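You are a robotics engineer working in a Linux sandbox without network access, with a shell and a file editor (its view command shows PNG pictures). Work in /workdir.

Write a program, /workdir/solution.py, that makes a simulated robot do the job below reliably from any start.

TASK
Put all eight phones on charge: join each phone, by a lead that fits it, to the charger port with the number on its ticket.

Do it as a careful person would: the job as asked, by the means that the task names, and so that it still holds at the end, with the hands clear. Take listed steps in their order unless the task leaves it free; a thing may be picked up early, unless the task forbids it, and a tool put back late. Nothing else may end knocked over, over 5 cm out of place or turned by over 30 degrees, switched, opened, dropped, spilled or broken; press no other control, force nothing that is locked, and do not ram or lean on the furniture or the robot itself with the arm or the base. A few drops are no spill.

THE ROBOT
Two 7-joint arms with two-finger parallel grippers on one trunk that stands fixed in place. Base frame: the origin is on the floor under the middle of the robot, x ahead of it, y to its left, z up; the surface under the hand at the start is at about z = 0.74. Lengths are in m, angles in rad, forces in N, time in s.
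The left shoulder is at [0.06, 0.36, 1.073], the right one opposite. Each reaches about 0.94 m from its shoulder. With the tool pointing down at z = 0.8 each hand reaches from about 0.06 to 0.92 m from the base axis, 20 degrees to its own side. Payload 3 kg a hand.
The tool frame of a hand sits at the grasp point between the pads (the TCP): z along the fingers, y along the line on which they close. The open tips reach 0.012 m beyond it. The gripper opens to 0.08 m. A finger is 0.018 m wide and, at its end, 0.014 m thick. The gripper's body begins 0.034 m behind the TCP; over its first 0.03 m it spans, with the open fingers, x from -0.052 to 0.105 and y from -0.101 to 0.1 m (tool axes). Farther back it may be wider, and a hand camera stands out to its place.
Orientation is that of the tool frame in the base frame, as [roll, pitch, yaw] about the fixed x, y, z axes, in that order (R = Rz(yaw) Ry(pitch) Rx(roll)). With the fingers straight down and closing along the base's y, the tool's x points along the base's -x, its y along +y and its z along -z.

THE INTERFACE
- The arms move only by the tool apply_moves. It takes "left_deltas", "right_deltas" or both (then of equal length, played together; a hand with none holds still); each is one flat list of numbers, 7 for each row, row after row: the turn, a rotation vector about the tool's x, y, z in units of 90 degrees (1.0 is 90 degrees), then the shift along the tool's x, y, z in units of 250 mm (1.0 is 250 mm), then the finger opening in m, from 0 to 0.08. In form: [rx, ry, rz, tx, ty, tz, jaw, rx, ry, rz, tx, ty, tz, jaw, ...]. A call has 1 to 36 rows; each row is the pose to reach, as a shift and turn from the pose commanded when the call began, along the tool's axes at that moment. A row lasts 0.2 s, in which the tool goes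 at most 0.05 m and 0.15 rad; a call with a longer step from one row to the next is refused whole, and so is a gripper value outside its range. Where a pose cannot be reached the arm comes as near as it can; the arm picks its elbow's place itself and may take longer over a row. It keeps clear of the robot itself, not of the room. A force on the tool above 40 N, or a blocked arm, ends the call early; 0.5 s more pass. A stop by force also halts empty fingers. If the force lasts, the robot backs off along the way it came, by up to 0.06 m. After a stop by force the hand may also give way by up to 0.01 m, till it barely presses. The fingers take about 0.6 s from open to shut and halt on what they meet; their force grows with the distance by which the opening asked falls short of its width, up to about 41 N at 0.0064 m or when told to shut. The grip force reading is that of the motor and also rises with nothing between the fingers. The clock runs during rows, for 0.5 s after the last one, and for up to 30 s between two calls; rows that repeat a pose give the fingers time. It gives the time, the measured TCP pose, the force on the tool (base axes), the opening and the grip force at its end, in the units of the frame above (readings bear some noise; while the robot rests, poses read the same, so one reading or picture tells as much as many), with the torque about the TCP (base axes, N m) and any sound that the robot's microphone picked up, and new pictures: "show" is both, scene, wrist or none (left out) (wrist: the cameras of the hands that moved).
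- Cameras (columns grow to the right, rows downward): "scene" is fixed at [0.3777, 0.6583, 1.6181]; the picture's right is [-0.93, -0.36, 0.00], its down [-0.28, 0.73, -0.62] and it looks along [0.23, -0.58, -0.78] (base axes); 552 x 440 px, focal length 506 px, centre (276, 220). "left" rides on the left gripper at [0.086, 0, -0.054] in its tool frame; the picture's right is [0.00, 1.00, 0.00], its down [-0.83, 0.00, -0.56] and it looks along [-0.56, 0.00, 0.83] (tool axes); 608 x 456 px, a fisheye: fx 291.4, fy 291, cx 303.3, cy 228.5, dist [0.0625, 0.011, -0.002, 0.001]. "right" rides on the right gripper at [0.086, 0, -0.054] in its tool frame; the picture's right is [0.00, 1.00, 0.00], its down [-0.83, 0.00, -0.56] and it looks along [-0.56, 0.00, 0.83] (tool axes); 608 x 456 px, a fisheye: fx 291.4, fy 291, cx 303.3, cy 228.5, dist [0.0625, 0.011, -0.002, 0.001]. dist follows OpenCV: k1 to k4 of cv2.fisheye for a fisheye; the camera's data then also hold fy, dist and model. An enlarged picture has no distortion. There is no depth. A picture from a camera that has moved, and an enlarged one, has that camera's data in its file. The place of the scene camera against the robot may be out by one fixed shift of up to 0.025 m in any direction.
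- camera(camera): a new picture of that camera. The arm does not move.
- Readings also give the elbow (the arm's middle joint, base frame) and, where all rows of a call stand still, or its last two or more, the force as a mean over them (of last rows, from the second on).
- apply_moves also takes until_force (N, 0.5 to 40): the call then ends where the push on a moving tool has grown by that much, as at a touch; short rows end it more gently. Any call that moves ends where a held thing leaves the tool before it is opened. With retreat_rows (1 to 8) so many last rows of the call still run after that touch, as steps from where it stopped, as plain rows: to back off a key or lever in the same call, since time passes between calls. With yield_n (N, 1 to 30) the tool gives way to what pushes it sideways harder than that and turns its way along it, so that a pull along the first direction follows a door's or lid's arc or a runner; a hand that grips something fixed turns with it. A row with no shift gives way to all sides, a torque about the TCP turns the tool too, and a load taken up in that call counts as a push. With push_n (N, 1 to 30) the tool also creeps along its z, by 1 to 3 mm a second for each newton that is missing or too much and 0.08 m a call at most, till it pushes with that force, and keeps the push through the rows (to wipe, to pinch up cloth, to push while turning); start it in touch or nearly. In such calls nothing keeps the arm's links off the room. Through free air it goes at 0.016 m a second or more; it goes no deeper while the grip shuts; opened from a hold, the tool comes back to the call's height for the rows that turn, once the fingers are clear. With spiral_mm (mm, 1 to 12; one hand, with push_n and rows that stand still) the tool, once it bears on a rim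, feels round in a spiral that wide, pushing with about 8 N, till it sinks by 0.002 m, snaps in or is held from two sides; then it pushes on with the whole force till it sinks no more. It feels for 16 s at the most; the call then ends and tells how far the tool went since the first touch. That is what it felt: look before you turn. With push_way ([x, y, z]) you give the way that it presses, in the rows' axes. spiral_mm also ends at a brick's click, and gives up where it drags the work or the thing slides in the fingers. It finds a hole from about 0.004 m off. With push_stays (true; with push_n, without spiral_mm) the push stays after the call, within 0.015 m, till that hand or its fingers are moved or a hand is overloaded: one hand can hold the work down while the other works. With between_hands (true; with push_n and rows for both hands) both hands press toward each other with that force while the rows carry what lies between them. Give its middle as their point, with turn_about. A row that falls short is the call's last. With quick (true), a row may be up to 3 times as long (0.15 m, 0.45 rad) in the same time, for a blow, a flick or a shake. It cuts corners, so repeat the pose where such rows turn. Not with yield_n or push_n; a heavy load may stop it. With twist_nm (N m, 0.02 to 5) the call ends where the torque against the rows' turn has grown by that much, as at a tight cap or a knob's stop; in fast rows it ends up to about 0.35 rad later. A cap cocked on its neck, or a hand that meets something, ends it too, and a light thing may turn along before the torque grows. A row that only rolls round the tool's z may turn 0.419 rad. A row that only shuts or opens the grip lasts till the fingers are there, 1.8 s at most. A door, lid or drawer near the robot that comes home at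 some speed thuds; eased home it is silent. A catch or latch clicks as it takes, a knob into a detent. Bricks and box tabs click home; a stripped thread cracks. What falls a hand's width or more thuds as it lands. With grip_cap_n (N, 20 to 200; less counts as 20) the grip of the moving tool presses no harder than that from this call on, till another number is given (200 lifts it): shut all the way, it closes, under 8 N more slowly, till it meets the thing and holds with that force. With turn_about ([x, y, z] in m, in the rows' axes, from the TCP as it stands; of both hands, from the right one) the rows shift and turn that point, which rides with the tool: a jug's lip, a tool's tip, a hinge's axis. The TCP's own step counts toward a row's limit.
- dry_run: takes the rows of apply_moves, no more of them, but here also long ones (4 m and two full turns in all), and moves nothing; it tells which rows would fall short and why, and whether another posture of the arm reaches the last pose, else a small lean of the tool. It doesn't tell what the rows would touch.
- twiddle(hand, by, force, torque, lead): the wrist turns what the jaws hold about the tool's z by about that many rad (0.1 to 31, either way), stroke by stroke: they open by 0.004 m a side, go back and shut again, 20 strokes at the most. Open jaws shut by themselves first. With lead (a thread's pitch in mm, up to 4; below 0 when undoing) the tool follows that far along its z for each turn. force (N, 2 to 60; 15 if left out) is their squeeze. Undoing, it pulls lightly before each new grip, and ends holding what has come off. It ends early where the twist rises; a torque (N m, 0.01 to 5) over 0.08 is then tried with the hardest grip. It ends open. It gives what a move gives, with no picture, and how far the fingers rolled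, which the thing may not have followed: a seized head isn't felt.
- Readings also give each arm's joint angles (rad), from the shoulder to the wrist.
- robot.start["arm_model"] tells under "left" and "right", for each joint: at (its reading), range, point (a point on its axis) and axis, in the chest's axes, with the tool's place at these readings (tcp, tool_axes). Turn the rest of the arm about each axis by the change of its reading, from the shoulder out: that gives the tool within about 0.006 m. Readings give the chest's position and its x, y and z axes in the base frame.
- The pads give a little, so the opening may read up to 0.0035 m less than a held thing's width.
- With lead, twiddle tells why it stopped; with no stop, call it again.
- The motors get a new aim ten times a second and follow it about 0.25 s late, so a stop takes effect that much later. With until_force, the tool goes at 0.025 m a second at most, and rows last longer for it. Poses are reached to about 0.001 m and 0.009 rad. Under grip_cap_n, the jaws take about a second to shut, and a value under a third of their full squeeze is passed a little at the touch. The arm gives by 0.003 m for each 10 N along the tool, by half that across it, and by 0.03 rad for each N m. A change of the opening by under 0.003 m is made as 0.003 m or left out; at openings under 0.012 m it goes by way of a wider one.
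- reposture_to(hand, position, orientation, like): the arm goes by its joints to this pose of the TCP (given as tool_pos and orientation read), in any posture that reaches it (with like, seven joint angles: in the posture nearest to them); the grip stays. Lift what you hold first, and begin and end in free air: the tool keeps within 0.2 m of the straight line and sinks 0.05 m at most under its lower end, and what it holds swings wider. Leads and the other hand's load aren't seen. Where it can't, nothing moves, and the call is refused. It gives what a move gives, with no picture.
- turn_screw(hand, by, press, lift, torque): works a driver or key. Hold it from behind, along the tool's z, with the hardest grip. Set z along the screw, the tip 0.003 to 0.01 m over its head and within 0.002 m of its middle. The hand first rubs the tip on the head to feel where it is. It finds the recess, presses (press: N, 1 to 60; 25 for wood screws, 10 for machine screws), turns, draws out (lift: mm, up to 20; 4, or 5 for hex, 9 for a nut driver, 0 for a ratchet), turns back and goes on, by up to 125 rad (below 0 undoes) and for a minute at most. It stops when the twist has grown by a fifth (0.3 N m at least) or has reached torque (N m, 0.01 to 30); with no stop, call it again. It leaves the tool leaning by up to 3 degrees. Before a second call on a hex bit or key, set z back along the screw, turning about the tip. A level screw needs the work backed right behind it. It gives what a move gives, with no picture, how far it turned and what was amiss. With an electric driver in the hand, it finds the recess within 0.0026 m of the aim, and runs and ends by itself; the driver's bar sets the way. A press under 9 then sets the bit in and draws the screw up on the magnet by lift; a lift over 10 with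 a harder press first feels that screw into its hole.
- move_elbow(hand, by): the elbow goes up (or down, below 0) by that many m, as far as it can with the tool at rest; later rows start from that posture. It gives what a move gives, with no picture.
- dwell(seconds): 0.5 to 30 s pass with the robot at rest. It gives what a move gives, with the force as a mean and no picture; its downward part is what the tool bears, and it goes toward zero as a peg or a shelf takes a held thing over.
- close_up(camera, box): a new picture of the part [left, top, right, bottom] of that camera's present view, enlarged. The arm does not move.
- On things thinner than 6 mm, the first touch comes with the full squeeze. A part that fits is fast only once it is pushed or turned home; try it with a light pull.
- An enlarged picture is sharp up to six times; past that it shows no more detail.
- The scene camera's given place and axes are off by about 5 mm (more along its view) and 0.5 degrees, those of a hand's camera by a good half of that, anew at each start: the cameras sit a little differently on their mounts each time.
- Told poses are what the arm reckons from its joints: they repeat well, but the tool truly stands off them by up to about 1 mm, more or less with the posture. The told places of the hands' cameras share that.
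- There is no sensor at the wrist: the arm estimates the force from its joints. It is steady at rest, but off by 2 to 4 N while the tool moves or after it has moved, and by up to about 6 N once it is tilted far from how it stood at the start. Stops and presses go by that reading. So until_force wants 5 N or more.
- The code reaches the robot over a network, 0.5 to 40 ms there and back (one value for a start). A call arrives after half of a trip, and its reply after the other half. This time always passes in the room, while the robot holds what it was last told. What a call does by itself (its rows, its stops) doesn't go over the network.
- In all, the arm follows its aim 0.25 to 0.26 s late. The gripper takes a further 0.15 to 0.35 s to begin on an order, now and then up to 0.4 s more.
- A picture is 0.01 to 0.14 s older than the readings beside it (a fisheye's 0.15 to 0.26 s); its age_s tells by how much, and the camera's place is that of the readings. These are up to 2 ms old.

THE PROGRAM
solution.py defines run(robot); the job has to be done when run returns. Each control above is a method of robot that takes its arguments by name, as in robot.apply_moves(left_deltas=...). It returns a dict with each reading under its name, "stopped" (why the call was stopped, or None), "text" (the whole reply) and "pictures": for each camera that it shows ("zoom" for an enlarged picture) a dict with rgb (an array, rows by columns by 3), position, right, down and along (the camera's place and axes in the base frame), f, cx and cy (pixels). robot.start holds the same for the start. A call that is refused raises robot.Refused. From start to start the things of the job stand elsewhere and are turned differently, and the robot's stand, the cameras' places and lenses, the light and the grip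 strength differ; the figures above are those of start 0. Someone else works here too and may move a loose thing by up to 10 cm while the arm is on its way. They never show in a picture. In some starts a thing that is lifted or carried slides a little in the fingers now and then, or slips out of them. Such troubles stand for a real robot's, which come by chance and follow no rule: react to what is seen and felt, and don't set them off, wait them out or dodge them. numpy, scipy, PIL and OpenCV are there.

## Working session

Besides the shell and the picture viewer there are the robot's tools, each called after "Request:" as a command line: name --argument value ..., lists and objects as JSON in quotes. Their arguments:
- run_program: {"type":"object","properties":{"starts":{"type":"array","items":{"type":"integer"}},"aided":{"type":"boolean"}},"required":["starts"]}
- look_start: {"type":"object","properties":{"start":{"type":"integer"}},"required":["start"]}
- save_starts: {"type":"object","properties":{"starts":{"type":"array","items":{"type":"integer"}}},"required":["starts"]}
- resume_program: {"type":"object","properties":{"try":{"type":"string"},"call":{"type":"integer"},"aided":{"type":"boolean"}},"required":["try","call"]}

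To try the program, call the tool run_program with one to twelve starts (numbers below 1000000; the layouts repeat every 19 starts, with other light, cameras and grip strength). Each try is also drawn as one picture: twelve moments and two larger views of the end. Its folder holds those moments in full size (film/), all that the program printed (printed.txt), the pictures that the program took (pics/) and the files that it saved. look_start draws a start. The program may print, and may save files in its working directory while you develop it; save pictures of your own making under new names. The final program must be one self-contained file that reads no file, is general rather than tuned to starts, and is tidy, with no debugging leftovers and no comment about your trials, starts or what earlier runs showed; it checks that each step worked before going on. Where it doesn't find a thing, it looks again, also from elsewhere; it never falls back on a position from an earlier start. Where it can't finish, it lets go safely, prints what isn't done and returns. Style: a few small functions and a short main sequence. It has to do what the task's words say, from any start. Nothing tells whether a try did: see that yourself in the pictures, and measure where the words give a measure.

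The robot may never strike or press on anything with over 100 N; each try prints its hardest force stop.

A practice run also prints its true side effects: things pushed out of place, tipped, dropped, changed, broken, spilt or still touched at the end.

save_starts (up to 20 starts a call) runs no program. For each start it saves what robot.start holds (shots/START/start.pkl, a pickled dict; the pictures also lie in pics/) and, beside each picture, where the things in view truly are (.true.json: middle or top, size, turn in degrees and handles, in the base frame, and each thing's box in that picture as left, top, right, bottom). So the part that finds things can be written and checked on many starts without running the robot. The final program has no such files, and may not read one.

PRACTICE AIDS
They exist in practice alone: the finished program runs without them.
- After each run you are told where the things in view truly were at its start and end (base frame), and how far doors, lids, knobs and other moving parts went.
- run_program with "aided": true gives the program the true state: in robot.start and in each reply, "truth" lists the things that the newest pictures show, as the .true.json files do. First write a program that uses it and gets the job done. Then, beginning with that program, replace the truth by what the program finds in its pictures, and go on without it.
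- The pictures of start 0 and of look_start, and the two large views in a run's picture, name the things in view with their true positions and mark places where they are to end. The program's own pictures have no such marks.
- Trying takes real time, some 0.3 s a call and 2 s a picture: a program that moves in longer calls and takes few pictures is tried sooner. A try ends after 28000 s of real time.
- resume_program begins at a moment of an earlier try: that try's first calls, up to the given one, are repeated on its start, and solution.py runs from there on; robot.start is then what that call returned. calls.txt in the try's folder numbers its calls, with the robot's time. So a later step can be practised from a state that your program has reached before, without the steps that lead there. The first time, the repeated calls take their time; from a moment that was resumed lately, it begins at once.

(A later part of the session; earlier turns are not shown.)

```bash
cd /workdir; cat src/c_plugs.py src/d_leads.py
```

```text
# ---------------------------------------------------------------- plugs on the table

Kind = namedtuple('Kind', 'name shade width height tip tip_width tip_height')
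WHITE, BLACK, METAL = range(3)
KINDS = [Kind('A', WHITE, 0.016, 0.008, 0.009, 0.012, 0.0045), Kind('C', WHITE, 0.012, 0.007, 0.0066, 0.0083, 0.0025),
         Kind('A', BLACK, 0.016, 0.008, 0.009, 0.012, 0.0045), Kind('round', BLACK, 0.0094, 0.0094, 0.009, 0.0055, 0.0055)]
BODY, SLEEVE = 0.012, 0.009     # half the length of a plug's body; the length of the sleeve behind it


def ring(x, width, height, bevel):
    """The corners of a bevelled cross section."""
    return [(x, a * (width / 2 - u), b * (height / 2 - v)) for a, b in product((-1, 1), (-1, 1)) for u, v in ((0, bevel), (bevel, 0))]


def shape(kind):
    """The shade and the corners of a plug's sleeve, tip and body."""
    bevel, tip_bevel = (0.0016, 0.0016) if kind.name == 'round' else (0.0011, 0.0003)
    sleeve = ring(-BODY - SLEEVE, 0.0044, 0.0044, 0.0013) + ring(-BODY, 0.0055, 0.0055, 0.0016)
    tip = [ring(x, kind.tip_width, kind.tip_height, tip_bevel) for x in (BODY - 0.0002, BODY + kind.tip - 0.0008)]
    body = [ring(side * (BODY - 0.0002 - bevel + less), kind.width - 2 * less, kind.height - 2 * less, bevel - less)
            for side in (-1, 1) for less in (0, bevel)]
    return [(kind.shade, np.array(sleeve)), (METAL, np.vstack(tip)), (kind.shade, np.vstack(body))]


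SHAPES = {kind: shape(kind) for kind in KINDS}


class Plug:
    """A plug with the middle of its body at x, y, z; if z is left out it rests on the table."""
    phone = None    # the phone whose lead it belongs to, if it sits in a port

    def __init__(self, kind, x, y, heading, roll=0.0, pitch=0.0, z=None):
        self.kind, self.end = kind, int(kind.name != 'A')
        self.heading, self.roll, self.pitch, self.axes = wrap(heading), wrap(2 * roll) / 2, pitch, turn(heading, pitch, roll)
        self.resting = -min((corners @ self.axes[2]).min() for _, corners in SHAPES[kind])
        self.pos = np.array([x, y, self.resting if z is None else z])
        self.tail = self.pos - (BODY + SLEEVE) * self.axes[:, 0]

    def pose(self):
        return np.array([*self.pos[:2], self.heading, self.roll, self.pitch, self.pos[2]])

    def parts(self):
        return [(shade, self.pos + corners @ self.axes.T) for shade, corners in SHAPES[self.kind]]


def match(picture, plug):
    """How well a picture's odds of white, black and metal bear out this plug."""
    parts = [(shade, picture.cells(corners)) for shade, corners in plug.parts()]
    points = np.vstack([cells for _, cells in parts])
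    low, high = np.int32(points.min(0)) - 1, np.int32(points.max(0)) + 3
    if np.any(low < 0) or np.any(high > picture.odds.shape[1:]):
        return -9.0
    fine = np.full((high - low) * 4, 3, np.uint8)
    for shade, cells in parts:
        cv2.fillConvexPoly(fine, cv2.convexHull(np.int32(((cells - low) * 4 + 1.5)[:, ::-1] * 16)), shade, shift=4)
    return sum(weight * np.sum(cv2.resize(np.float32(fine == shade), None, fx=0.25, fy=0.25, interpolation=cv2.INTER_AREA)
                               * picture.odds[shade, low[0]:high[0], low[1]:high[1]])
               for shade, weight in ((plug.kind.shade, 1), (METAL, 2))) * (picture.step * 100) ** 2


def refine(pictures, plug, free, reach, within):
    """The plug that matches the pictures best near the given one, with so many numbers of its pose set free."""
    start, units = plug.pose(), np.diag([0.001, 0.001, 0.06, 0.25, 0.08, 0.001])[:free]
    best = minimize(lambda x: -sum(match(picture, Plug(plug.kind, *start + x @ units)) for picture in pictures), np.zeros(free),
                    method='Nelder-Mead', options={'initial_simplex': reach * (np.eye(free + 1, free) - 1 / (free + 1)),
                                                   'xatol': within, 'fatol': 9, 'maxfev': 700})
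    plug = Plug(plug.kind, *start + best.x @ units)
    plug.score = -best.fun
    return plug


class Outlines:
    """A close picture's outlines, as odds that are high just inside a white, black or metal thing and low just outside."""
    step = 0.00025

    def __init__(self, view, near, blur):
        self.view, self.scale = view, np.linalg.norm(near - view.pos) / view.f / self.step
        logs = np.log(cv2.resize(np.float32(view.rgb), None, fx=self.scale, fy=self.scale, interpolation=cv2.INTER_AREA) + 8)
        tint, light, sigma = logs[..., 2] - logs[..., 0], logs[..., 1], blur / self.step
        self.odds = np.float32([-6 * sigma ** 0.7 * ndimage.gaussian_laplace(tint + gain * light, sigma) for gain in (0.7, -0.7, 0)])

    def cells(self, points):
        return ((self.view.project(points) + 0.5) * self.scale - 0.5)[..., ::-1]


def measure(views, plug):
    """How exactly a plug lies, from close pictures taken from two sides."""
    rough, sharp = ([Outlines(view, plug.pos, blur) for view in views] for blur in (0.001, 0.0003))
    guesses = [max((Plug(plug.kind, *plug.pose()[:3], roll, 0, z) for z in np.arange(0.004, 0.016, 0.001)),
                   key=lambda guess: sum(match(picture, guess) for picture in rough))
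               for roll in (0, 0.8, -0.8, 1.57)[:2 if plug.kind.name == 'round' else 4]]
    fits = [refine(sharp, refine(rough, guess, 6, 2, 0.15), 6, 0.7, 0.1) for guess in guesses]
    seen = refine(sharp, max(fits, key=lambda fit: fit.score), 6, 0.4, 0.03)
    seen.fits = [round(float(fit.score), 2) for fit in fits]; seen.low = seen.pos[2] - seen.resting  # dev
    seen.pos[2] = seen.resting if seen.pos[2] < seen.resting + 0.0013 else seen.pos[2] + 0.0005
    return seen


def lift_in_grip(view, plug):
    """How much higher than this plug the one in the fingers shows, by the front edge of its body."""
    rises, edge = span(0.008, 0.0002), plug.pos + [BODY - 0.001, 0, plug.kind.height / 2 - 0.0003]
    light = np.log(view.sample(plane(edge, UP, [0, 1, 0], rises, span(0.002, 0.0002))).max(-1).mean(1) + 8)
    change = ndimage.gaussian_filter1d(light, 1.5, order=1) * (1 if plug.kind.shade == BLACK else -1)
    first = np.argmax((change == ndimage.maximum_filter1d(change, 7)) & (change > 0.4 * change.max()))
    return rises[first] - 0.001 * (plug.kind.shade == WHITE)     # a white body merges with its bright tip


def sits_askew(view, kind, port):
    """Whether the plug at a port plainly stands at an angle to it."""
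    picture = Outlines(view, port, 0.0004)
    straight, *slanted = (max(match(picture, Plug(kind, port[0] + x - BODY, port[1] + y - 0.016 * yaw, yaw, z=port[2]))
                              for x in span(0.003, 0.001) for y in span(0.001, 0.0005)) for yaw in (0, 0.2, -0.2, 0.3, -0.3))
    print('seated', round(straight, 2), round(max(slanted), 2))  # dev
    return max(slanted) > max(1.5 * straight, 0.2)


class Map:
    """Pictures from one place laid out on the table's level, and what is white, black or metal there."""
    LEVEL, step = 0.003, 0.0005

    def __init__(self, views, low, high):
        self.eye, self.low = views[0].pos, np.array(low)
        self.grid = plane([0, 0, self.LEVEL], [1, 0, 0], [0, 1, 0], *(np.arange(a, b, self.step) for a, b in zip(low, high)))
        weights = [np.float32(ramp(view.inset(self.grid), 0, 40))[..., None] for view in views]
        self.rgb = sum(view.sample(self.grid) * w for view, w in zip(views, weights)) / (sum(weights) + 1e-6)
        smooth = cv2.GaussianBlur(self.rgb, (0, 0), 0.5) + 8
        top = (sum(weights)[..., 0] > 0) & on_table(self.grid)
        ratio = smooth / np.median(smooth[top], axis=0)
        tint = np.log(ratio[..., 2] / ratio[..., 0])
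        wood = np.float32(top & (abs(tint) < 0.05))
        local = [cv2.blur(a, (round(0.08 / self.step),) * 2) + 0.01 for a in (wood * ratio[..., 1], wood)]
        self.light = light = ratio[..., 1] * local[1] / local[0]
        self.covered = np.maximum(ramp(tint - np.clip(0.22 * light, 0.14, 0.31), -0.08, 0.08), 1 - ramp(light, 0.4, 0.55))
        shades = [ramp(light, 1.0, 1.5), 1 - ramp(light, 0.75, 1.0), ramp(light, 0.65, 0.9) * (1 - 0.3 * ramp(light, 1.45, 1.8))]
        self.odds = np.float32(np.where(top, 2 * np.array(shades) * self.covered - 1, -0.3))

    def cells(self, points):
        """Where points in space show in the map, as row and column."""
        rays = points - self.eye
        return (self.eye[:2] + rays[..., :2] * (self.LEVEL - self.eye[2]) / rays[..., 2:] - self.low) / self.step

    def at(self, layer, places):
        """A layer's values at places on the table."""
        cells = np.clip(np.int32((places[..., :2] - self.low) / self.step + 0.5), 0, np.array(layer.shape) - 1)
        return layer[cells[..., 0], cells[..., 1]]

    def guesses(self, shade, x, y, heading):
        """The plugs of each kind, flat or on edge and pointing either way, that fit best near a place; the likeliest first."""
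        plugs = [Plug(kind, x, y, heading + flip, roll) for kind in KINDS if kind.shade == shade
                 for flip in (0, np.pi) for roll in (0, 1.57)[:1 if kind.name == 'round' else 2]]
        return sorted((refine([self], plug, 3, 2, 0.06) for plug in plugs), key=lambda plug: -plug.score)

    def sights(self):
        """The plugs that show in the map: for each a list of what it may be, the likeliest first."""
        step = 3 * self.step
        odds = [cv2.blur(layer, (3, 3))[::3, ::3] for layer in self.odds]
        window = plane([0, 0], [1, 0], [0, 1], span(0.024, step), span(0.024, step))
        headings, found, kept = np.arange(36) * np.pi / 18, [], []
        for shade in (WHITE, BLACK):
            scores = []
            for heading in headings:
                along, across = np.moveaxis(window @ turn(heading)[:2, :2], -1, 0)
                masks = [(abs(along) < BODY) & (abs(across) < 0.005), (abs(along - BODY - 0.004) < 0.003) & (abs(across) < 0.003)]
                scores.append(sum(weight * cv2.filter2D(odds[layer], -1, np.float32(mask / mask.sum()))
                                  for layer, mask, weight in zip((shade, METAL), masks, (1, 0.5))))
            best, which = np.max(scores, axis=0), np.argmax(scores, axis=0)
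            for row, col in np.argwhere((best > 0.3) & (best == ndimage.maximum_filter(best, 9))):
                x, y = self.low + np.array([row, col]) * step
                if x < -0.04 or abs(y) > 0.175:
                    found.append(self.guesses(shade, x, y, headings[which[row, col]]))
        for guesses in sorted(found, key=lambda guesses: -guesses[0].score):
            best = guesses[0]
            if best.score > 1.4 and all(np.any(abs(((best.pos - other.pos) @ turn(other.heading))[:2]) > [0.022, 0.007]) for other, *_ in kept):
                unlike = {}
                for plug in guesses:
                    unlike.setdefault((plug.end, abs(wrap(plug.heading - best.heading)) > 1), plug)
                kept.append([plug for plug in unlike.values() if plug.score > best.score - 1])
        return kept


def on_table(points, margin=0.0):
    """Whether points lie over the table's free top."""
    x, y = points[..., 0], abs(points[..., 1])
    return (x > -0.116 + margin) & (x < 0.293 - margin) & (y < 0.485 - margin) & ((y > 0.19 + margin) | (x < -0.006 - margin))

# ---------------------------------------------------------------- leads on the table

LEAD_LENGTH, STRIDE = 0.434, 0.005
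Lead = namedtuple('Lead', 'plugs path shade')   # from end 0 (the charger's) to end 1; a plug out of sight is None
Front = namedtuple('Front', 'places headings costs parents')


class Tracer:
    """Follows the cables of one shade through a map."""
    BENDS = np.array([0, 0.06, -0.06, 0.14, -0.14, 0.25, -0.25, 0.4, -0.4, 0.6, -0.6, 0.85, -0.85])

    def __init__(self, scene, shade):
        self.scene = scene
        sigma = 0.0012 / scene.step
        bright = np.log(scene.light) * (1 if shade == WHITE else -1)
        self.layers = [ndimage.gaussian_filter(bright, sigma, order) * sigma ** sum(order)
                       for order in ((1, 0), (0, 1), (2, 0), (1, 1), (0, 2))]
        self.layers.append(np.where(on_table(scene.grid), ramp(scene.odds[shade], -0.8, 0.4), 0.85))

    def likeness(self, places, headings):
        """From 0 to 1: how much a cable seems to run through these places along these headings."""
        x, y, xx, xy, yy, shade = (self.scene.at(layer, places) for layer in self.layers)
        u, v = -np.sin(headings), np.cos(headings)
        across, along = xx * u * u + 2 * xy * u * v + yy * v * v, xx * v * v - 2 * xy * u * v + yy * u * u
        ridge = ramp(-across - 0.7 * abs(x * u + y * v) - 0.5 * abs(along), 0, 0.15) ** 0.5
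        return np.maximum(ridge, 0.4 * (shade > 0.9)) * shade

    def follow(self, plug):
        """The likeliest courses of the cable that leaves a plug, stride by stride, the cheapest first."""
        fronts = [Front(plug.tail[None, :2], np.array([plug.heading + np.pi]), np.zeros(1), [0])]
        while len(fronts) * STRIDE < 0.8 * LEAD_LENGTH:
            last = fronts[-1]
            parents = np.repeat(np.arange(len(last.costs)), len(self.BENDS))
            headings = (last.headings[:, None] + self.BENDS).ravel()
            strides = STRIDE * np.c_[np.cos(headings), np.sin(headings)]
            places = last.places[parents] + strides
            seen = (self.likeness(places, headings) + self.likeness(places - strides / 2, headings)) / 2
            costs = (last.costs[:, None] + 2.5 * self.BENDS ** 2).ravel() + 1 - seen
            order = np.argsort(costs)[:4000]
            cells = np.round(np.c_[places[order] / 0.0015, headings[order] / 0.2]) @ [1e6, 1e3, 1]
            keep = order[np.sort(np.unique(cells, return_index=True)[1])[:500]]
            fronts.append(Front(places[keep], headings[keep], costs[keep], parents[keep]))
        return fronts


def course(fronts, count, index):
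    path = []
    for front in fronts[count::-1]:
        path.append(front.places[index])
        index = front.parents[index]
    return np.array(path[::-1])


def join(first, second):
    """The cost and path of the best whole cable made of a course from each end; a stretch may be out of sight."""
    whole, best = round(LEAD_LENGTH / STRIDE), (99, 0, 0, 0, 0)
    for i, missing in product(range(10, len(first), 2), (-2, -1, 0, 1, 2, 3, 6, 12, 20, 30)):
        j = whole - i - missing
        if not 0 < j < len(second):
            continue
        a, b = (Front(*(part[:40] for part in front)) for front in (first[i], second[j]))
        gap = (b.places[None] - a.places[:, None]) @ [1, 1j] * np.exp(-1j * a.headings)[:, None]
        if missing > 3:
            fault = missing + 3 + ramp(abs(gap) - missing * STRIDE, -0.005, 0.1) * 200
        else:
            fault = ((gap.imag / 0.002) ** 2 + (gap.real / 0.004) ** 2 + 2.5 * wrap(b.headings - a.headings[:, None] - np.pi) ** 2
                     + np.log1p(((gap.real - missing * STRIDE) / 0.005) ** 2) * 2)
        total = a.costs[:, None] + b.costs + fault
        best = min(best, (total.min(), i, j, *np.unravel_index(total.argmin(), total.shape)))
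    cost, i, j, m, n = best
    return cost, np.vstack([course(first, i, m), course(second, j, n)[::-1]])


def leave_table(fronts):
    """The cost and path of the best course that runs on to the rack or over an edge."""
    totals = [front.costs + 99 * on_table(front.places, -0.01) - 0.05 * count for count, front in enumerate(fronts)]
    count = int(np.argmin([total.min() for total in totals]))
    return min(totals[count].min(), 20), course(fronts, count, totals[count].argmin())


def runs_to(path, port):
    """Whether a cable that goes out of sight at the end of this path may run on over the rack to a port."""
    x, y = path[-1]
    return x > -0.02 and abs(y) < 0.2 and np.linalg.norm([x, y, 0] - port) < LEAD_LENGTH - len(path) * STRIDE + 0.07


def pair_cost(a, b, former):
    """Two plugs more likely belong together if they lie side by side, or if they did at the last look."""
    def same(old, new):
        return old and np.linalg.norm(old.pos - new.pos) < 0.01
    return (min(np.linalg.norm(a.pos - b.pos) / 0.05 + abs(wrap(a.heading - b.heading)), 4)
            - 8 * any(same(lead.plugs[0], a) and same(lead.plugs[1], b) for lead in former))


def lead_offers(scene, shade, sights, former):
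    """Each way to make a lead of one or two of the plugs seen, as (cost, the sights that it uses, lead)."""
    tracer = Tracer(scene, shade)
    index = {plug: i for i, sight in enumerate(sights) for plug in sight if plug.kind.shade == shade}
    fronts = {plug: tracer.follow(plug) for plug in index}
    loose = {plug: leave_table(fronts[plug]) for plug in index}
    offers = [(20 + cost * (not plug.phone) - 8 * plug.score, {index[plug]}, Lead((None, plug), path[::-1], shade) if plug.end
               else Lead((plug, None), path, shade)) for plug, (cost, path) in loose.items()]
    for a, b in product(index, index):
        if a.end < b.end and index[a] != index[b] and not (a.phone and b.phone):
            if a.phone or b.phone:      # a cable can't be followed over the rack
                anchor, (cost, path) = (a, loose[b]) if a.phone else (b, loose[a])
                cost, path = cost + (22 if runs_to(path, anchor.phone.ports[anchor.end]) else 99), path[::2 * anchor.end - 1]
            else:
                cost, path = join(fronts[a], fronts[b])
            offers.append((cost + pair_cost(a, b, former) - 8 * (a.score + b.score), {index[a], index[b]}, Lead((a, b), path, shade)))
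    return offers


def cheapest(offers, free):
    """The cost and leads of the cheapest set of offers that uses no sight twice."""
    if not free:
        return 0, []
    choices = [cheapest(offers, free - {min(free)})]
    for cost, used, lead in offers:
        if min(free) in used and used <= free:
            rest, leads = cheapest(offers, free - used)
            choices.append((cost + rest, [lead] + leads))
    return min(choices, key=lambda choice: choice[0])


def find_leads(scene, sights, former):
    """Pair the plugs up by their cables."""
    offers = [lead_offers(scene, shade, sights, former) for shade in (WHITE, BLACK)]
    scene.offers = offers  # dev
    return [lead for some in offers for lead in cheapest(some, {i for _, used, _ in some for i in used})[1]]


def spine(lead, step=0.0005):
    """Closely spaced points along a lead, through the bodies of its plugs."""
    first, last = ([(plug.pos + 0.009 * plug.axes[:, 0])[:2]] if plug and not plug.phone else [] for plug in lead.plugs)
    path = np.vstack([*first, lead.path, *last])
    reach = np.r_[0, np.cumsum(np.linalg.norm(np.diff(path, axis=0), axis=1))]
    return np.column_stack([np.interp(np.arange(0, max(reach[-1], 3 * step), step), reach, part) for part in path.T])


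def burdens(scene, leads):
    """How often each lead passes under another: the lower cable's sheen is broken at a crossing."""
    spines, breaks = [spine(lead) for lead in leads], []
    for lead, points in zip(leads, spines):
        ahead = np.gradient(ndimage.gaussian_filter1d(points, 4, axis=0, mode='nearest'), axis=0)
        aside = ahead[:, ::-1] * [1, -1] / (np.linalg.norm(ahead, axis=1, keepdims=True) + 1e-9)
        sheen = np.log([scene.at(scene.light, points + aside * by) for by in span(0.0005, 0.0005)])
        sheen = sheen.max(0) if lead.shade == WHITE else -sheen.min(0)
        breaks.append(ndimage.grey_closing(sheen, 60) - sheen)
    under = np.zeros(len(leads))
    for i, j in combinations(range(len(leads)), 2):
        gaps, nearest = cKDTree(spines[j]).query(spines[i])
        for (zone,) in ndimage.find_objects(ndimage.label(gaps < 0.004)[0]):
            if gaps[zone].min() < 0.001:
                middle, half = zone.start + gaps[zone].argmin(), (zone.stop - zone.start) // 2 + 4
                mine, other = (breaks[k][max(at - half, 0):at + half + 1].max() for k, at in ((i, middle), (j, nearest[middle])))
                share = ramp(np.log((mine + 0.01) / (other + 0.01)), -0.5, 0.5)
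                under[[i, j]] += share, 1 - share
    return under
```

```bash
cd /workdir; cat src/e_plan.py src/g_job.py src/dev_log.py src/dev_main.py
```

```text
# ---------------------------------------------------------------- where the hand can grip

# What stands in the hand's way, each as (front, least and most distance from the rack's middle line, top).
OBSTACLES = [(-0.04, -1, 0.14, 0.04), (-0.003, -1, 0.186, 0.04),    # the lower row's plugs and step
             (0.06, -1, 0.14, 0.09), (0.097, -1, 0.186, 0.09),      # the upper row's
             (0.185, -1, 0.186, 0.2),                               # the charger with its plugs
             (0.325, -1, 9, 9), (0.278, 0.5, 9, 9)]                 # the wall, and the door frame beyond the table
GRIPPER = np.array([a + 1j * b for a in (-0.026, 0.026) for b in span(0.102, 0.0085)]
                   + [a + 1j * b for a in np.linspace(-0.105, 0.052, 18) for b in (-0.017, 0.017)])
FINGERS = np.array([a + 1j * b for a in span(0.009, 0.0045) for b in span(0.028, 0.007)])
GRIP_AT = -0.007    # where the fingers take a plug, from the middle of its body: its front stays free for the other hand
Grip = namedtuple('Grip', 'cost length place yaw opening')      # on a cable, at this length from a plug
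Pull = namedtuple('Pull', 'cost grip goal yaw')


def hand_fits(arm, places, yaws, height=FINGER_TIP, margin=0.005):
    """Whether the upright hand can stand at this height over these places, turned to these yaws."""
    places, yaws = np.asarray(places), wrap(np.asarray(yaws))
    fits = (abs(places - arm.shoulder) > NEAR) & (arm.side * yaws > -2.7) & (arm.side * yaws < 1.9)
    for outline, bottom in ((GRIPPER, height + 0.034), (FINGERS, height - FINGER_TIP)):
        points = places[..., None] + np.exp(1j * yaws)[..., None] * outline
        x, y = points.real + margin, abs(points.imag) - margin
        for front, inner, outer, top in OBSTACLES:
            fits = fits & ~((x > front) & (y > inner) & (y < outer) & (top > bottom)).any(-1)
    return fits


def grip_yaw(arm, place, heading, most=0.72):
    """The yaw at which the hand can close on a thing that lies along heading: at most so far askew, or facing about."""
    ways = sorted(product((0, np.pi), span(most, 0.08)), key=lambda way: abs(way[1]) + 0.16 * way[0])
    yaws = wrap(heading + np.sum(ways, axis=1))
    return next(iter(yaws[hand_fits(arm, place, yaws)]), None)


class Table:
    """What lies on an arm's side of the rack. Anchors are the plugged-in ends of leads whose other end is still loose."""

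    def __init__(self, arm, scene, anchors, former, tried):
        self.arm, self.scene, self.tried, sights = arm, scene, tried, scene.sights()
        self.plugs = [sight[0] for sight in sights if sight[0].score > 1.9]
        self.leads = find_leads(scene, sights + [[anchor] for anchor in anchors], former)

    def crowded(self, plug):
        """Whether another plug lies where the fingers would go."""
        others = [flat(p.pos) + np.exp(1j * p.heading) * (a + 0.5j * b * p.kind.width) for p in self.plugs
                  for a in span(0.018, 0.006) for b in (-1, 1) if np.linalg.norm(p.pos - plug.pos) > 0.007]
        others = (np.array(others) - flat(plug.pos)) * np.exp(-1j * plug.heading)
        return np.any((abs(others.real - GRIP_AT) < 0.011) & (abs(others.imag) < plug.kind.width / 2 + 0.017))

    def clutter(self, path, plugs):
        """A map of what lies on the table, apart from this stretch of cable and these plugs."""
        own = np.zeros(self.scene.light.shape, np.uint8)
        bodies = [(plug.pos + np.outer([-0.012, 0.014], plug.axes[:, 0]), 0.024) for plug in plugs if plug]
        for points, width in [(spot(path), 0.008)] + bodies:
            cv2.polylines(own, [np.int32((points[:, :2] - self.scene.low)[:, ::-1] / Map.step)], False, 1, round(width / Map.step))
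        return np.float32(np.where(on_table(self.scene.grid), self.scene.covered * (1 - own), 0))

    def crowding(self, path, plugs):
        """A map of how bad each place is to leave a plug at."""
        clutter, grid = self.clutter(path, plugs), self.scene.grid
        near = cv2.GaussianBlur(cv2.resize(clutter, None, fx=0.25, fy=0.25, interpolation=cv2.INTER_AREA), (0, 0), 7)
        return (25 * cv2.resize(near, clutter.shape[::-1])
                + 10 * ~on_table(grid, 0.012) + 2 * ~on_table(grid, 0.035) + 0.5 * ~on_table(grid, 0.06))

    def tries(self, place):
        """How often the fingers have gone for this place since the last plug went in."""
        return sum(abs(place - other) < 0.012 for other in self.tried)

    def hindrance(self, lead, path, place, yaw, half):
        """From 0 to 20: how much lies where the fingers would close, up to so far to each side of a place on a lead's path."""
        pads = np.add.outer(span(0.011, 0.001), 1j * span(half, 0.001))
        return min(0.3 * self.scene.at(self.clutter(path, lead.plugs), spot(place + pads * np.exp(1j * yaw))).sum(), 20)

    def awkward(self, lead):
        """From 0 to 1.5: how hard it is to get hold of a lead's charger end."""
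        plug = lead.plugs[0]
        if not plug or self.crowded(plug) or grip_yaw(self.arm, flat(plug.pos), plug.heading, 0.48) is None:
            return 1.5
        path = flat(spine(lead, STRIDE))[:20]
        return 0.06 * self.hindrance(lead._replace(plugs=[plug]), path, flat(plug.pos + GRIP_AT * plug.axes[:, 0]), plug.heading, 0.024)

    def cable_grips(self, lead, end):
        """Where the fingers can take a lead's cable; the nearer to this end the better."""
        path, other, grips = flat(spine(lead, STRIDE))[::1 - 2 * end], lead.plugs[1 - end], []
        for i in range(10, min(len(path) - (10 if other else 3), 26 if other and other.phone else 99), 2):
            place, heading = path[i], wrap(2 * np.angle(path[i + 2] - path[i - 2])) / 2
            yaw = grip_yaw(self.arm, place, heading, 0.96)
            if yaw is not None and on_table(spot(place), 0.01):
                slant = abs(np.tan(yaw - heading))
                opening = max(0.015, 0.006 + 0.02 * slant)
                own = (np.r_[path[:i - 6], path[i + 7:]] - place) * np.exp(-1j * yaw)
                cost = self.hindrance(lead, path, place, yaw, opening / 2 + 0.0145) + 3 * slant + 8 * self.tries(place)
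                cost += 10 * np.any((abs(own.real) < 0.011) & (abs(own.imag) < opening / 2 + 0.0155))
                grips.append(Grip(cost + 8 * i * STRIDE, i * STRIDE - 0.009, place, yaw, opening))
        return grips

    def faults(self, plug, length, goals, crowding):
        """How badly a plug will lie once its cable, held at this length from it, is pulled to each of the goals."""
        away = flat(plug.pos) - goals
        places = np.where(abs(away) > length, goals + away * length / abs(away), flat(plug.pos))
        headings = plug.heading + wrap(np.angle(away) - plug.heading) * ramp(abs(away) - length, 0, 0.04)
        return (self.scene.at(crowding, spot(places)) + 6 * ~hand_fits(self.arm, places, headings)
                + 2 * ~hand_fits(self.arm, places, headings, margin=0.025))

    def plan_pull(self, lead, end):
        """How to pull a lead by its cable so that the plug at this end comes to lie free; None if there is no way."""
        plug, other, pulls = lead.plugs[end], lead.plugs[1 - end], []
        path, goals = flat(spine(lead, STRIDE))[::1 - 2 * end], self.places(-0.08, 0.24, 0.2, 0.46, 0.02)
        crowdings = [self.crowding(path[:30], [plug]), self.crowding(path, lead.plugs)]
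        for grip in self.cable_grips(lead, end):
            cost, length, place, yaw, _ = grip
            twist = wrap(np.angle((flat(plug.pos) - goals) / (flat(plug.pos) - place)))
            yaws = yaw + np.clip(twist, -0.9, 0.9)
            cost += 6 * abs(goals - place) + 3 * ramp(abs(twist), 0.9, 1.6) + self.faults(plug, length, goals, crowdings[length > 0.13])
            cost += 99 * (abs(flat(plug.pos) - goals) < length + 0.025) + 99 * (abs(twist) > 1.6)
            for share in (0.33, 0.67, 1):
                cost += 99 * ~hand_fits(self.arm, place + share * (goals - place), yaw + share * (yaws - yaw))
            if other and other.phone:
                cost += 99 * (abs(goals - flat(other.phone.ports[0])) > LEAD_LENGTH - length - 0.025)
            pulls.append(Pull(cost.min(), grip, goals[cost.argmin()], yaws[cost.argmin()]))
        return min((pull for pull in pulls if pull.cost < 90), key=lambda pull: pull.cost, default=None)

    def places(self, front, back, inner, outer, step):
        """A grid of places on this side of the table."""
        return np.add.outer(np.arange(front, back + step / 2, step), 1j * self.arm.side * np.arange(inner, outer + step / 2, step)).ravel()

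    def free_place(self, lead, yaw, port=None):
        """A free place to lay an end of this lead at, where the hand fits at this yaw, and within the cable's reach of a port."""
        places = self.places(0.02, 0.16, 0.33, 0.39, 0.01)
        cost = self.scene.at(self.crowding(flat(spine(lead, STRIDE)), lead.plugs), spot(places))
        cost += 6 * abs(places - 0.1 - 0.38j * self.arm.side) + 99 * ~hand_fits(self.arm, places, yaw, margin=0.025)
        if port is not None:
            cost += 50 * ramp(abs(places - flat(port)), 0.38, 0.48)
        return places[np.argmin(cost + [0.5 * self.tries(place) for place in places])]

# ---------------------------------------------------------------- the job

STEPS = 30      # the most looks and moves spent on one side at a time


class Phone:
    """A phone, and for the two ends of its lead: their kinds of plug, their ports and whether they sit in them."""

    def __init__(self, number, socket, port):
        self.number, self.kinds = int(number), KINDS[:2] if socket == 'C' else KINDS[2:]
        self.ports, self.seated = (CHARGER_PORTS[number - 1], port), [False, False]


def find_phone(arm, slot, number, thickness):
    """Look at a phone's end, from further views if need be, for the kind and place of the port halfway up it."""
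    for offset in ([-0.05, 0, 0.06], [-0.07, 0.02, 0.06], [-0.04, -0.02, 0.09]):
        arm.go(slot + offset, tool_axes(), rest=2)
        view = arm.look(slot + 0.006 * UP, 0.03)
        finds = {name: find_port(view, slot + height * UP, name) for name, height in PORT_HEIGHTS.items()}
        name = max(finds, key=lambda name: finds[name][1] - 80 * abs(2 * PORT_HEIGHTS[name] - thickness))
        note('phone', view, slot); print('phone', number, name, finds[name][0], [round(float(f[1]), 2) for f in finds.values()], round(thickness, 4))  # dev
        if finds[name][1] > PLAIN:
            return Phone(number, name, finds[name][0])
    return Phone(number, name, slot + PORT_HEIGHTS[name] * UP)


def find_phones(arm, tickets):
    """The phones on this arm's side: the upper row first, as finished leads come to lie over it."""
    slots = [4, 5, 0, 1] if arm.side > 0 else [7, 6, 3, 2]
    arm.go(SLOTS[slots[0]] + [-0.05, 0, 0.15], tool_axes())
    phones = [find_phone(arm, SLOTS[slot], *tickets[slot]) for slot in slots]
    park(arm)
    return phones


def check_ports(arm, helper, phones):
    """Look at the ports that ought to hold a plug: strike off those that stand empty, and plug in anew what sits askew."""
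    askew, arm.jaw = [], 0.08
    arm.rise(0.18)
    arm.go(np.array([-0.02, arm.side * 0.08, 0.2]), tool_axes(0, 0.2), rest=2)
    for phone, end in product(phones, (0, 1)):
        kind, port = phone.kinds[end], phone.ports[end]
        if phone.seated[end]:
            view = arm.look(port - [BODY, 0, 0], 0.032)
            seen, score = find_port(view, port, kind.name)  # dev
            note('check', view, port, kind.name, True); print('check', phone.number, end, round(score, 2), seen - port)  # dev
            if find_port(view, port, kind.name)[1] > PLAIN:
                print('STRUCK OFF', phone.number, end)  # dev
                phone.seated[end] = False
            elif sits_askew(view, kind, port):
                print('ASKEW', phone.number, end)  # dev
                askew.append((phone, end))
    for phone, end in askew:
        hold = unplug(arm, phone, end)
        plug_in(arm, helper, regrip(arm, helper, hold, hold.lean), phone, end)


def survey(arm, phones, former, tried):
    """Look at the table and make out the leads on it."""
    scene, anchors = look_down(arm), []
    for phone, end in product(phones, (0, 1)):
        if phone.seated[end] and not all(phone.seated):
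            anchors.append(Plug(phone.kinds[end], *scene.low + scene.cells(phone.ports[end] - [BODY, 0, 0]) * scene.step, 0))
            anchors[-1].phone, anchors[-1].score = phone, 20
    table = Table(arm, scene, anchors, former, tried)
    note('over', arm.side, arm.views, table.plugs, table.leads, anchors, former)  # dev
    print('leads', round(arm.reply['time']), [(''.join('-' if not p else p.kind.name[0] + '!' * int(abs(p.roll) > 1) + '*' * bool(p.phone) for p in l.plugs), round(next(c for o in scene.offers for c, _, m in o if m is l) + 8 * sum(p.score for p in l.plugs if p))) for l in table.leads], len(table.plugs))  # dev
    return table


def too_early(phone, waiting):
    """How much better it is to leave this phone for later: most of all if its lead would run across an open upper port."""
    return 0.5 * waiting.index(phone) + 2.5 * any(other is not phone and other.ports[1][0] > 0.05
                                                  and abs(other.ports[1][1] - phone.ports[0][1]) < 0.012 for other in waiting)


def choose(table, phones):
    """The lead to work on and the phone it is for: a begun lead first, then one that lies on top and is easy to grip."""
    waiting, choices = [phone for phone in phones if not any(phone.seated)], []
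    for lead, burden in zip(table.leads, burdens(table.scene, table.leads)):
        begun = [plug.phone for plug in lead.plugs if plug and plug.phone]
        if begun:
            return lead, begun[0]
        cost = 3 * burden + sum(1.5 * table.tries(flat(plug.pos)) if plug else 5 for plug in lead.plugs) + table.awkward(lead)
        choices += [(cost + too_early(phone, waiting), lead, phone) for phone in waiting if phone.kinds[0].shade == lead.shade]
        print('choices', round(float(burden), 1), round(float(table.awkward(lead)), 1), round(float(cost), 1))  # dev
    if not choices:
        raise Failed('no lead for the remaining phones is in sight')
    return min(choices, key=lambda choice: choice[0])[1:]


def connect_charger(arm, helper, table, lead, phone, hold):
    """Lift the lead that is held by its charger end clear of the others, let it down on top of them and plug that end in."""
    hang_out(arm, table.free_place(lead, 1.5 * arm.side, phone.ports[0]) + 0.02 + 0.02j * arm.side, -arm.side)
    plug_in(arm, helper, hold, phone, 0)


def connect(arm, helper, table, lead, phone, yaw):
    """Pick up the end of a lead that is to go in next and plug it in; if it can only be gripped askew, lay it straight."""
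    end = int(phone.seated[0])
    plug = inspect(arm, lead.plugs[end], yaw)
    yaw = grip_yaw(arm, flat(plug.pos), plug.heading)
    if yaw is None:
        raise Failed('the hand has no room at the plug')
    skew, hold = abs(wrap(yaw - plug.heading)), take_plug(arm, plug, yaw, lean_for(arm, phone.ports[end]))
    if skew > 0.5:
        yaw = wrap(arm.side * end + np.pi * (skew > np.pi / 2))
        put_down(arm, table.free_place(lead, yaw, phone.ports[0] if end else None), yaw, hold.lean * (skew < np.pi / 2))
    elif end:
        lift_off(arm)
        plug_in(arm, helper, hold, phone, end)
    else:
        connect_charger(arm, helper, table, lead, phone, hold)


def take_anywhere(arm, table, lead):
    """Get hold of a loose lead by its cable or else by its phone end; gives how long it will hang from the hand."""
    grips, plug = table.cable_grips(lead, int(lead.plugs[0] is None)), lead.plugs[1]
    grip = min(grips, key=lambda grip: grip.cost, default=None)
    yaw = grip_yaw(arm, flat(plug.pos), plug.heading) if plug and not table.crowded(plug) else None
    if yaw is not None and (not grip or grip.cost > 6 + 8 * table.tries(flat(plug.pos))):
        table.tried.append(flat(plug.pos))
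        take_plug(arm, inspect(arm, plug, yaw), yaw, 0)
        return LEAD_LENGTH
    if not grip:
        raise Failed('a lead offers no place to grip it')
    take_cable(arm, table, grip)
    return max(grip.length, LEAD_LENGTH - grip.length)


def start_over(arm, helper, table, lead, phone):
    """Lift a lead, out of its port or off the table, till it hangs free, and lay it out anew."""
    print('fetch back', phone.seated)  # dev
    if phone.seated[0]:
        return connect_charger(arm, helper, table, lead, phone, unplug(arm, phone, 0))
    length, lane = LEAD_LENGTH, 1j * table.free_place(lead, 0).imag
    if phone.seated[1]:
        unplug(arm, phone, 1)
    else:
        length = take_anywhere(arm, table, lead)
    hang_out(arm, 0.2 + lane, 0)
    arm.go(spot(0.2 + lane, length + 0.03), step=0.02)
    put_down(arm, -0.02 + lane, 0)


def advance(arm, helper, table, lead, phone):
    """Plug in a lead's next end, or else lay it out so that this can be done; each try at one place takes another way."""
    end = int(phone.seated[0])
    plug = None if phone.seated[1] else lead.plugs[end]
    place = flat((plug or lead.plugs[1 - end]).pos)
    tries = table.tries(place)
    table.tried.append(place)
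    yaw = grip_yaw(arm, place, plug.heading) if plug and on_table(plug.pos, 0.006) else None
    pull = table.plan_pull(lead, end) if plug and (yaw is None or tries or table.crowded(plug)) else None
    ways = (['grip'] * (yaw is not None) + ['pull'] * bool(pull))[::-1 if pull and table.crowded(plug) else 1]
    ways = (ways + ways)[:3 - end] + ['start over']
    way = ways[tries % len(ways)]
    print('way', way[:5], ways, tries, plug and plug.pos, plug and round(plug.heading, 2))  # dev
    if way == 'grip':
        connect(arm, helper, table, lead, phone, yaw)
    elif way == 'pull':
        drag(arm, table, pull)
    else:
        start_over(arm, helper, table, lead, phone)


def unfinished(phones):
    return [phone for phone in phones if not all(phone.seated)]


def charge_side(arm, helper, phones):
    """Connect these phones, looking at the table anew before each step and at the ports when a plug pops or all are in."""
    leads, tried = [], []
    for _ in range(STEPS):
        try:
            if arm.heard('pop') or not unfinished(phones):
                check_ports(arm, helper, phones)
                if not unfinished(phones):
                    break
            if _ > DEV_STEPS: break  # dev
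            table = survey(arm, phones, leads, tried)
            leads, seated = table.leads, np.sum([phone.seated for phone in phones])
            advance(arm, helper, table, *choose(table, phones))
            if np.sum([phone.seated for phone in phones]) > seated:
                tried.clear()
        except Failed as failure:
            print(f'{failure}; looking again')
            give_up(arm)
    rackview(arm)  # dev
    park(arm)


def run(robot):
    sounds = []
    left, right = Arm(robot, 'left', sounds), Arm(robot, 'right', sounds)
    locate_rack([left, right])
    tickets = calibrate([left, right])
    save_state([left, right], [number for number, _ in tickets])  # dev
    sides = [(left, right, find_phones(left, tickets)), (right, left, find_phones(right, tickets))]
    for side in sides + sides[:1]:
        if side is sides[0] and DEV_ONCE and any(p.seated[0] for p in sides[1][2]) and unfinished(side[2]): break  # dev
        charge_side(*side)
    undone = [phone.number for *_, phones in sides for phone in unfinished(phones)]
    print(f'Not on charge: tickets {undone}' if undone else 'All eight phones are on charge.')

# ================= development only
import pickle, json, time, copy
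np.set_printoptions(precision=4, suppress=True, linewidth=170)
LOG = []; _snd = []
DEV_STEPS = 17; DEV_ONCE = True
_zooms = [0]
_vinit = View.__init__
def _vi(self, picture, arm):
    _vinit(self, picture, arm); self.index = _zooms[0]; _zooms[0] += 1
View.__init__ = _vi
View.__getstate__ = lambda self: {k: v for k, v in self.__dict__.items() if k != 'rgb'}
def note(tag, *data):
    LOG.append((tag,) + tuple(copy.deepcopy(d) if isinstance(d, (list, Plug, View)) else d for d in data))
    with open('out.txt', 'a') as f: f.write('#%d ' % (len(LOG) - 1) if tag in ('over', 'port') else '')
def dump():
    class P(pickle.Pickler):
        def persistent_id(self, o):
            if isinstance(o, View): return ('view', {k: v for k, v in o.__dict__.items() if k != 'rgb'})
            if isinstance(o, Kind): return ('kind', KINDS.index(o))
            if isinstance(o, Lead): return ('lead', tuple(o))
            if isinstance(o, Phone): return ('phone', o.number)
            if type(o).__module__ == View.__module__ and hasattr(o, '__dict__') and not isinstance(o, type):
                return ('obj', type(o).__name__, {k: v for k, v in o.__dict__.items() if k not in ('robot', 'lens', 'reply')})
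    with open('log.pkl', 'wb') as f: P(f).dump(LOG)
Kind.__deepcopy__ = lambda self, memo: self
_out = []
def print(*a):
    _out.append(' '.join(str(x) for x in a))
    with open('out.txt', 'a') as f: f.write(_out[-1] + '\n')
def save_state(arms, extra=None):
    pickle.dump(([(a.origin, a.frame, a.mount_error, a.mount_pos, a.mount_axes, {k: v for k, v in a.lens.items()}) for a in arms], extra), open('state.pkl', 'wb'))
def load_state(robot, run):
    st, extra = pickle.load(open('/workdir/runs/%s/state.pkl' % run, 'rb')); arms = []
    for name, (o, f, e, mp, ma, lens) in zip(('left', 'right'), st):
        a = Arm.__new__(Arm); a.robot, a.name, a.side = robot, name, 1 if name == 'left' else -1
        a.reply, a.lens, a.mount_error, a.mount_pos, a.mount_axes = robot.start, lens, e, mp, ma
        a.sounds = _snd; a.posture = [0.056, -0.356, -0.014, 2.199, -0.005, 1.299, 0.044]; a.use_frame(o, f); a.jaw = round(a.width, 3); arms.append(a)
    return arms, extra
def rackview(arm):
    arm.jaw = 0.08; arm.rise(0.22)
    arm.move(np.array([0.12, arm.side * 0.1, 0.36]), tool_axes(0, -0.25), rest=2)
    note('rackview', arm.look([[x, arm.side * y, z] for x, z in ((-0.14, 0), (0.23, 0.14)) for y in (-0.06, 0.25)]))
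_play = Arm.play
def _p(self, rows, **o):
    r = _play(self, rows, **o); _calls[0] += 1
    hs = [l for l in r['text'].splitlines() if l.startswith('heard') and 'snap' not in l]
    if hs or (r['stopped'] and not o): print('  !!', round(r['time'], 1), self.name, self.pos, r['stopped'], hs)
    return r
_calls = [0]
Arm.play = _p
_run = run
def run(robot):
    try: _run(robot)
    finally: dump()
```

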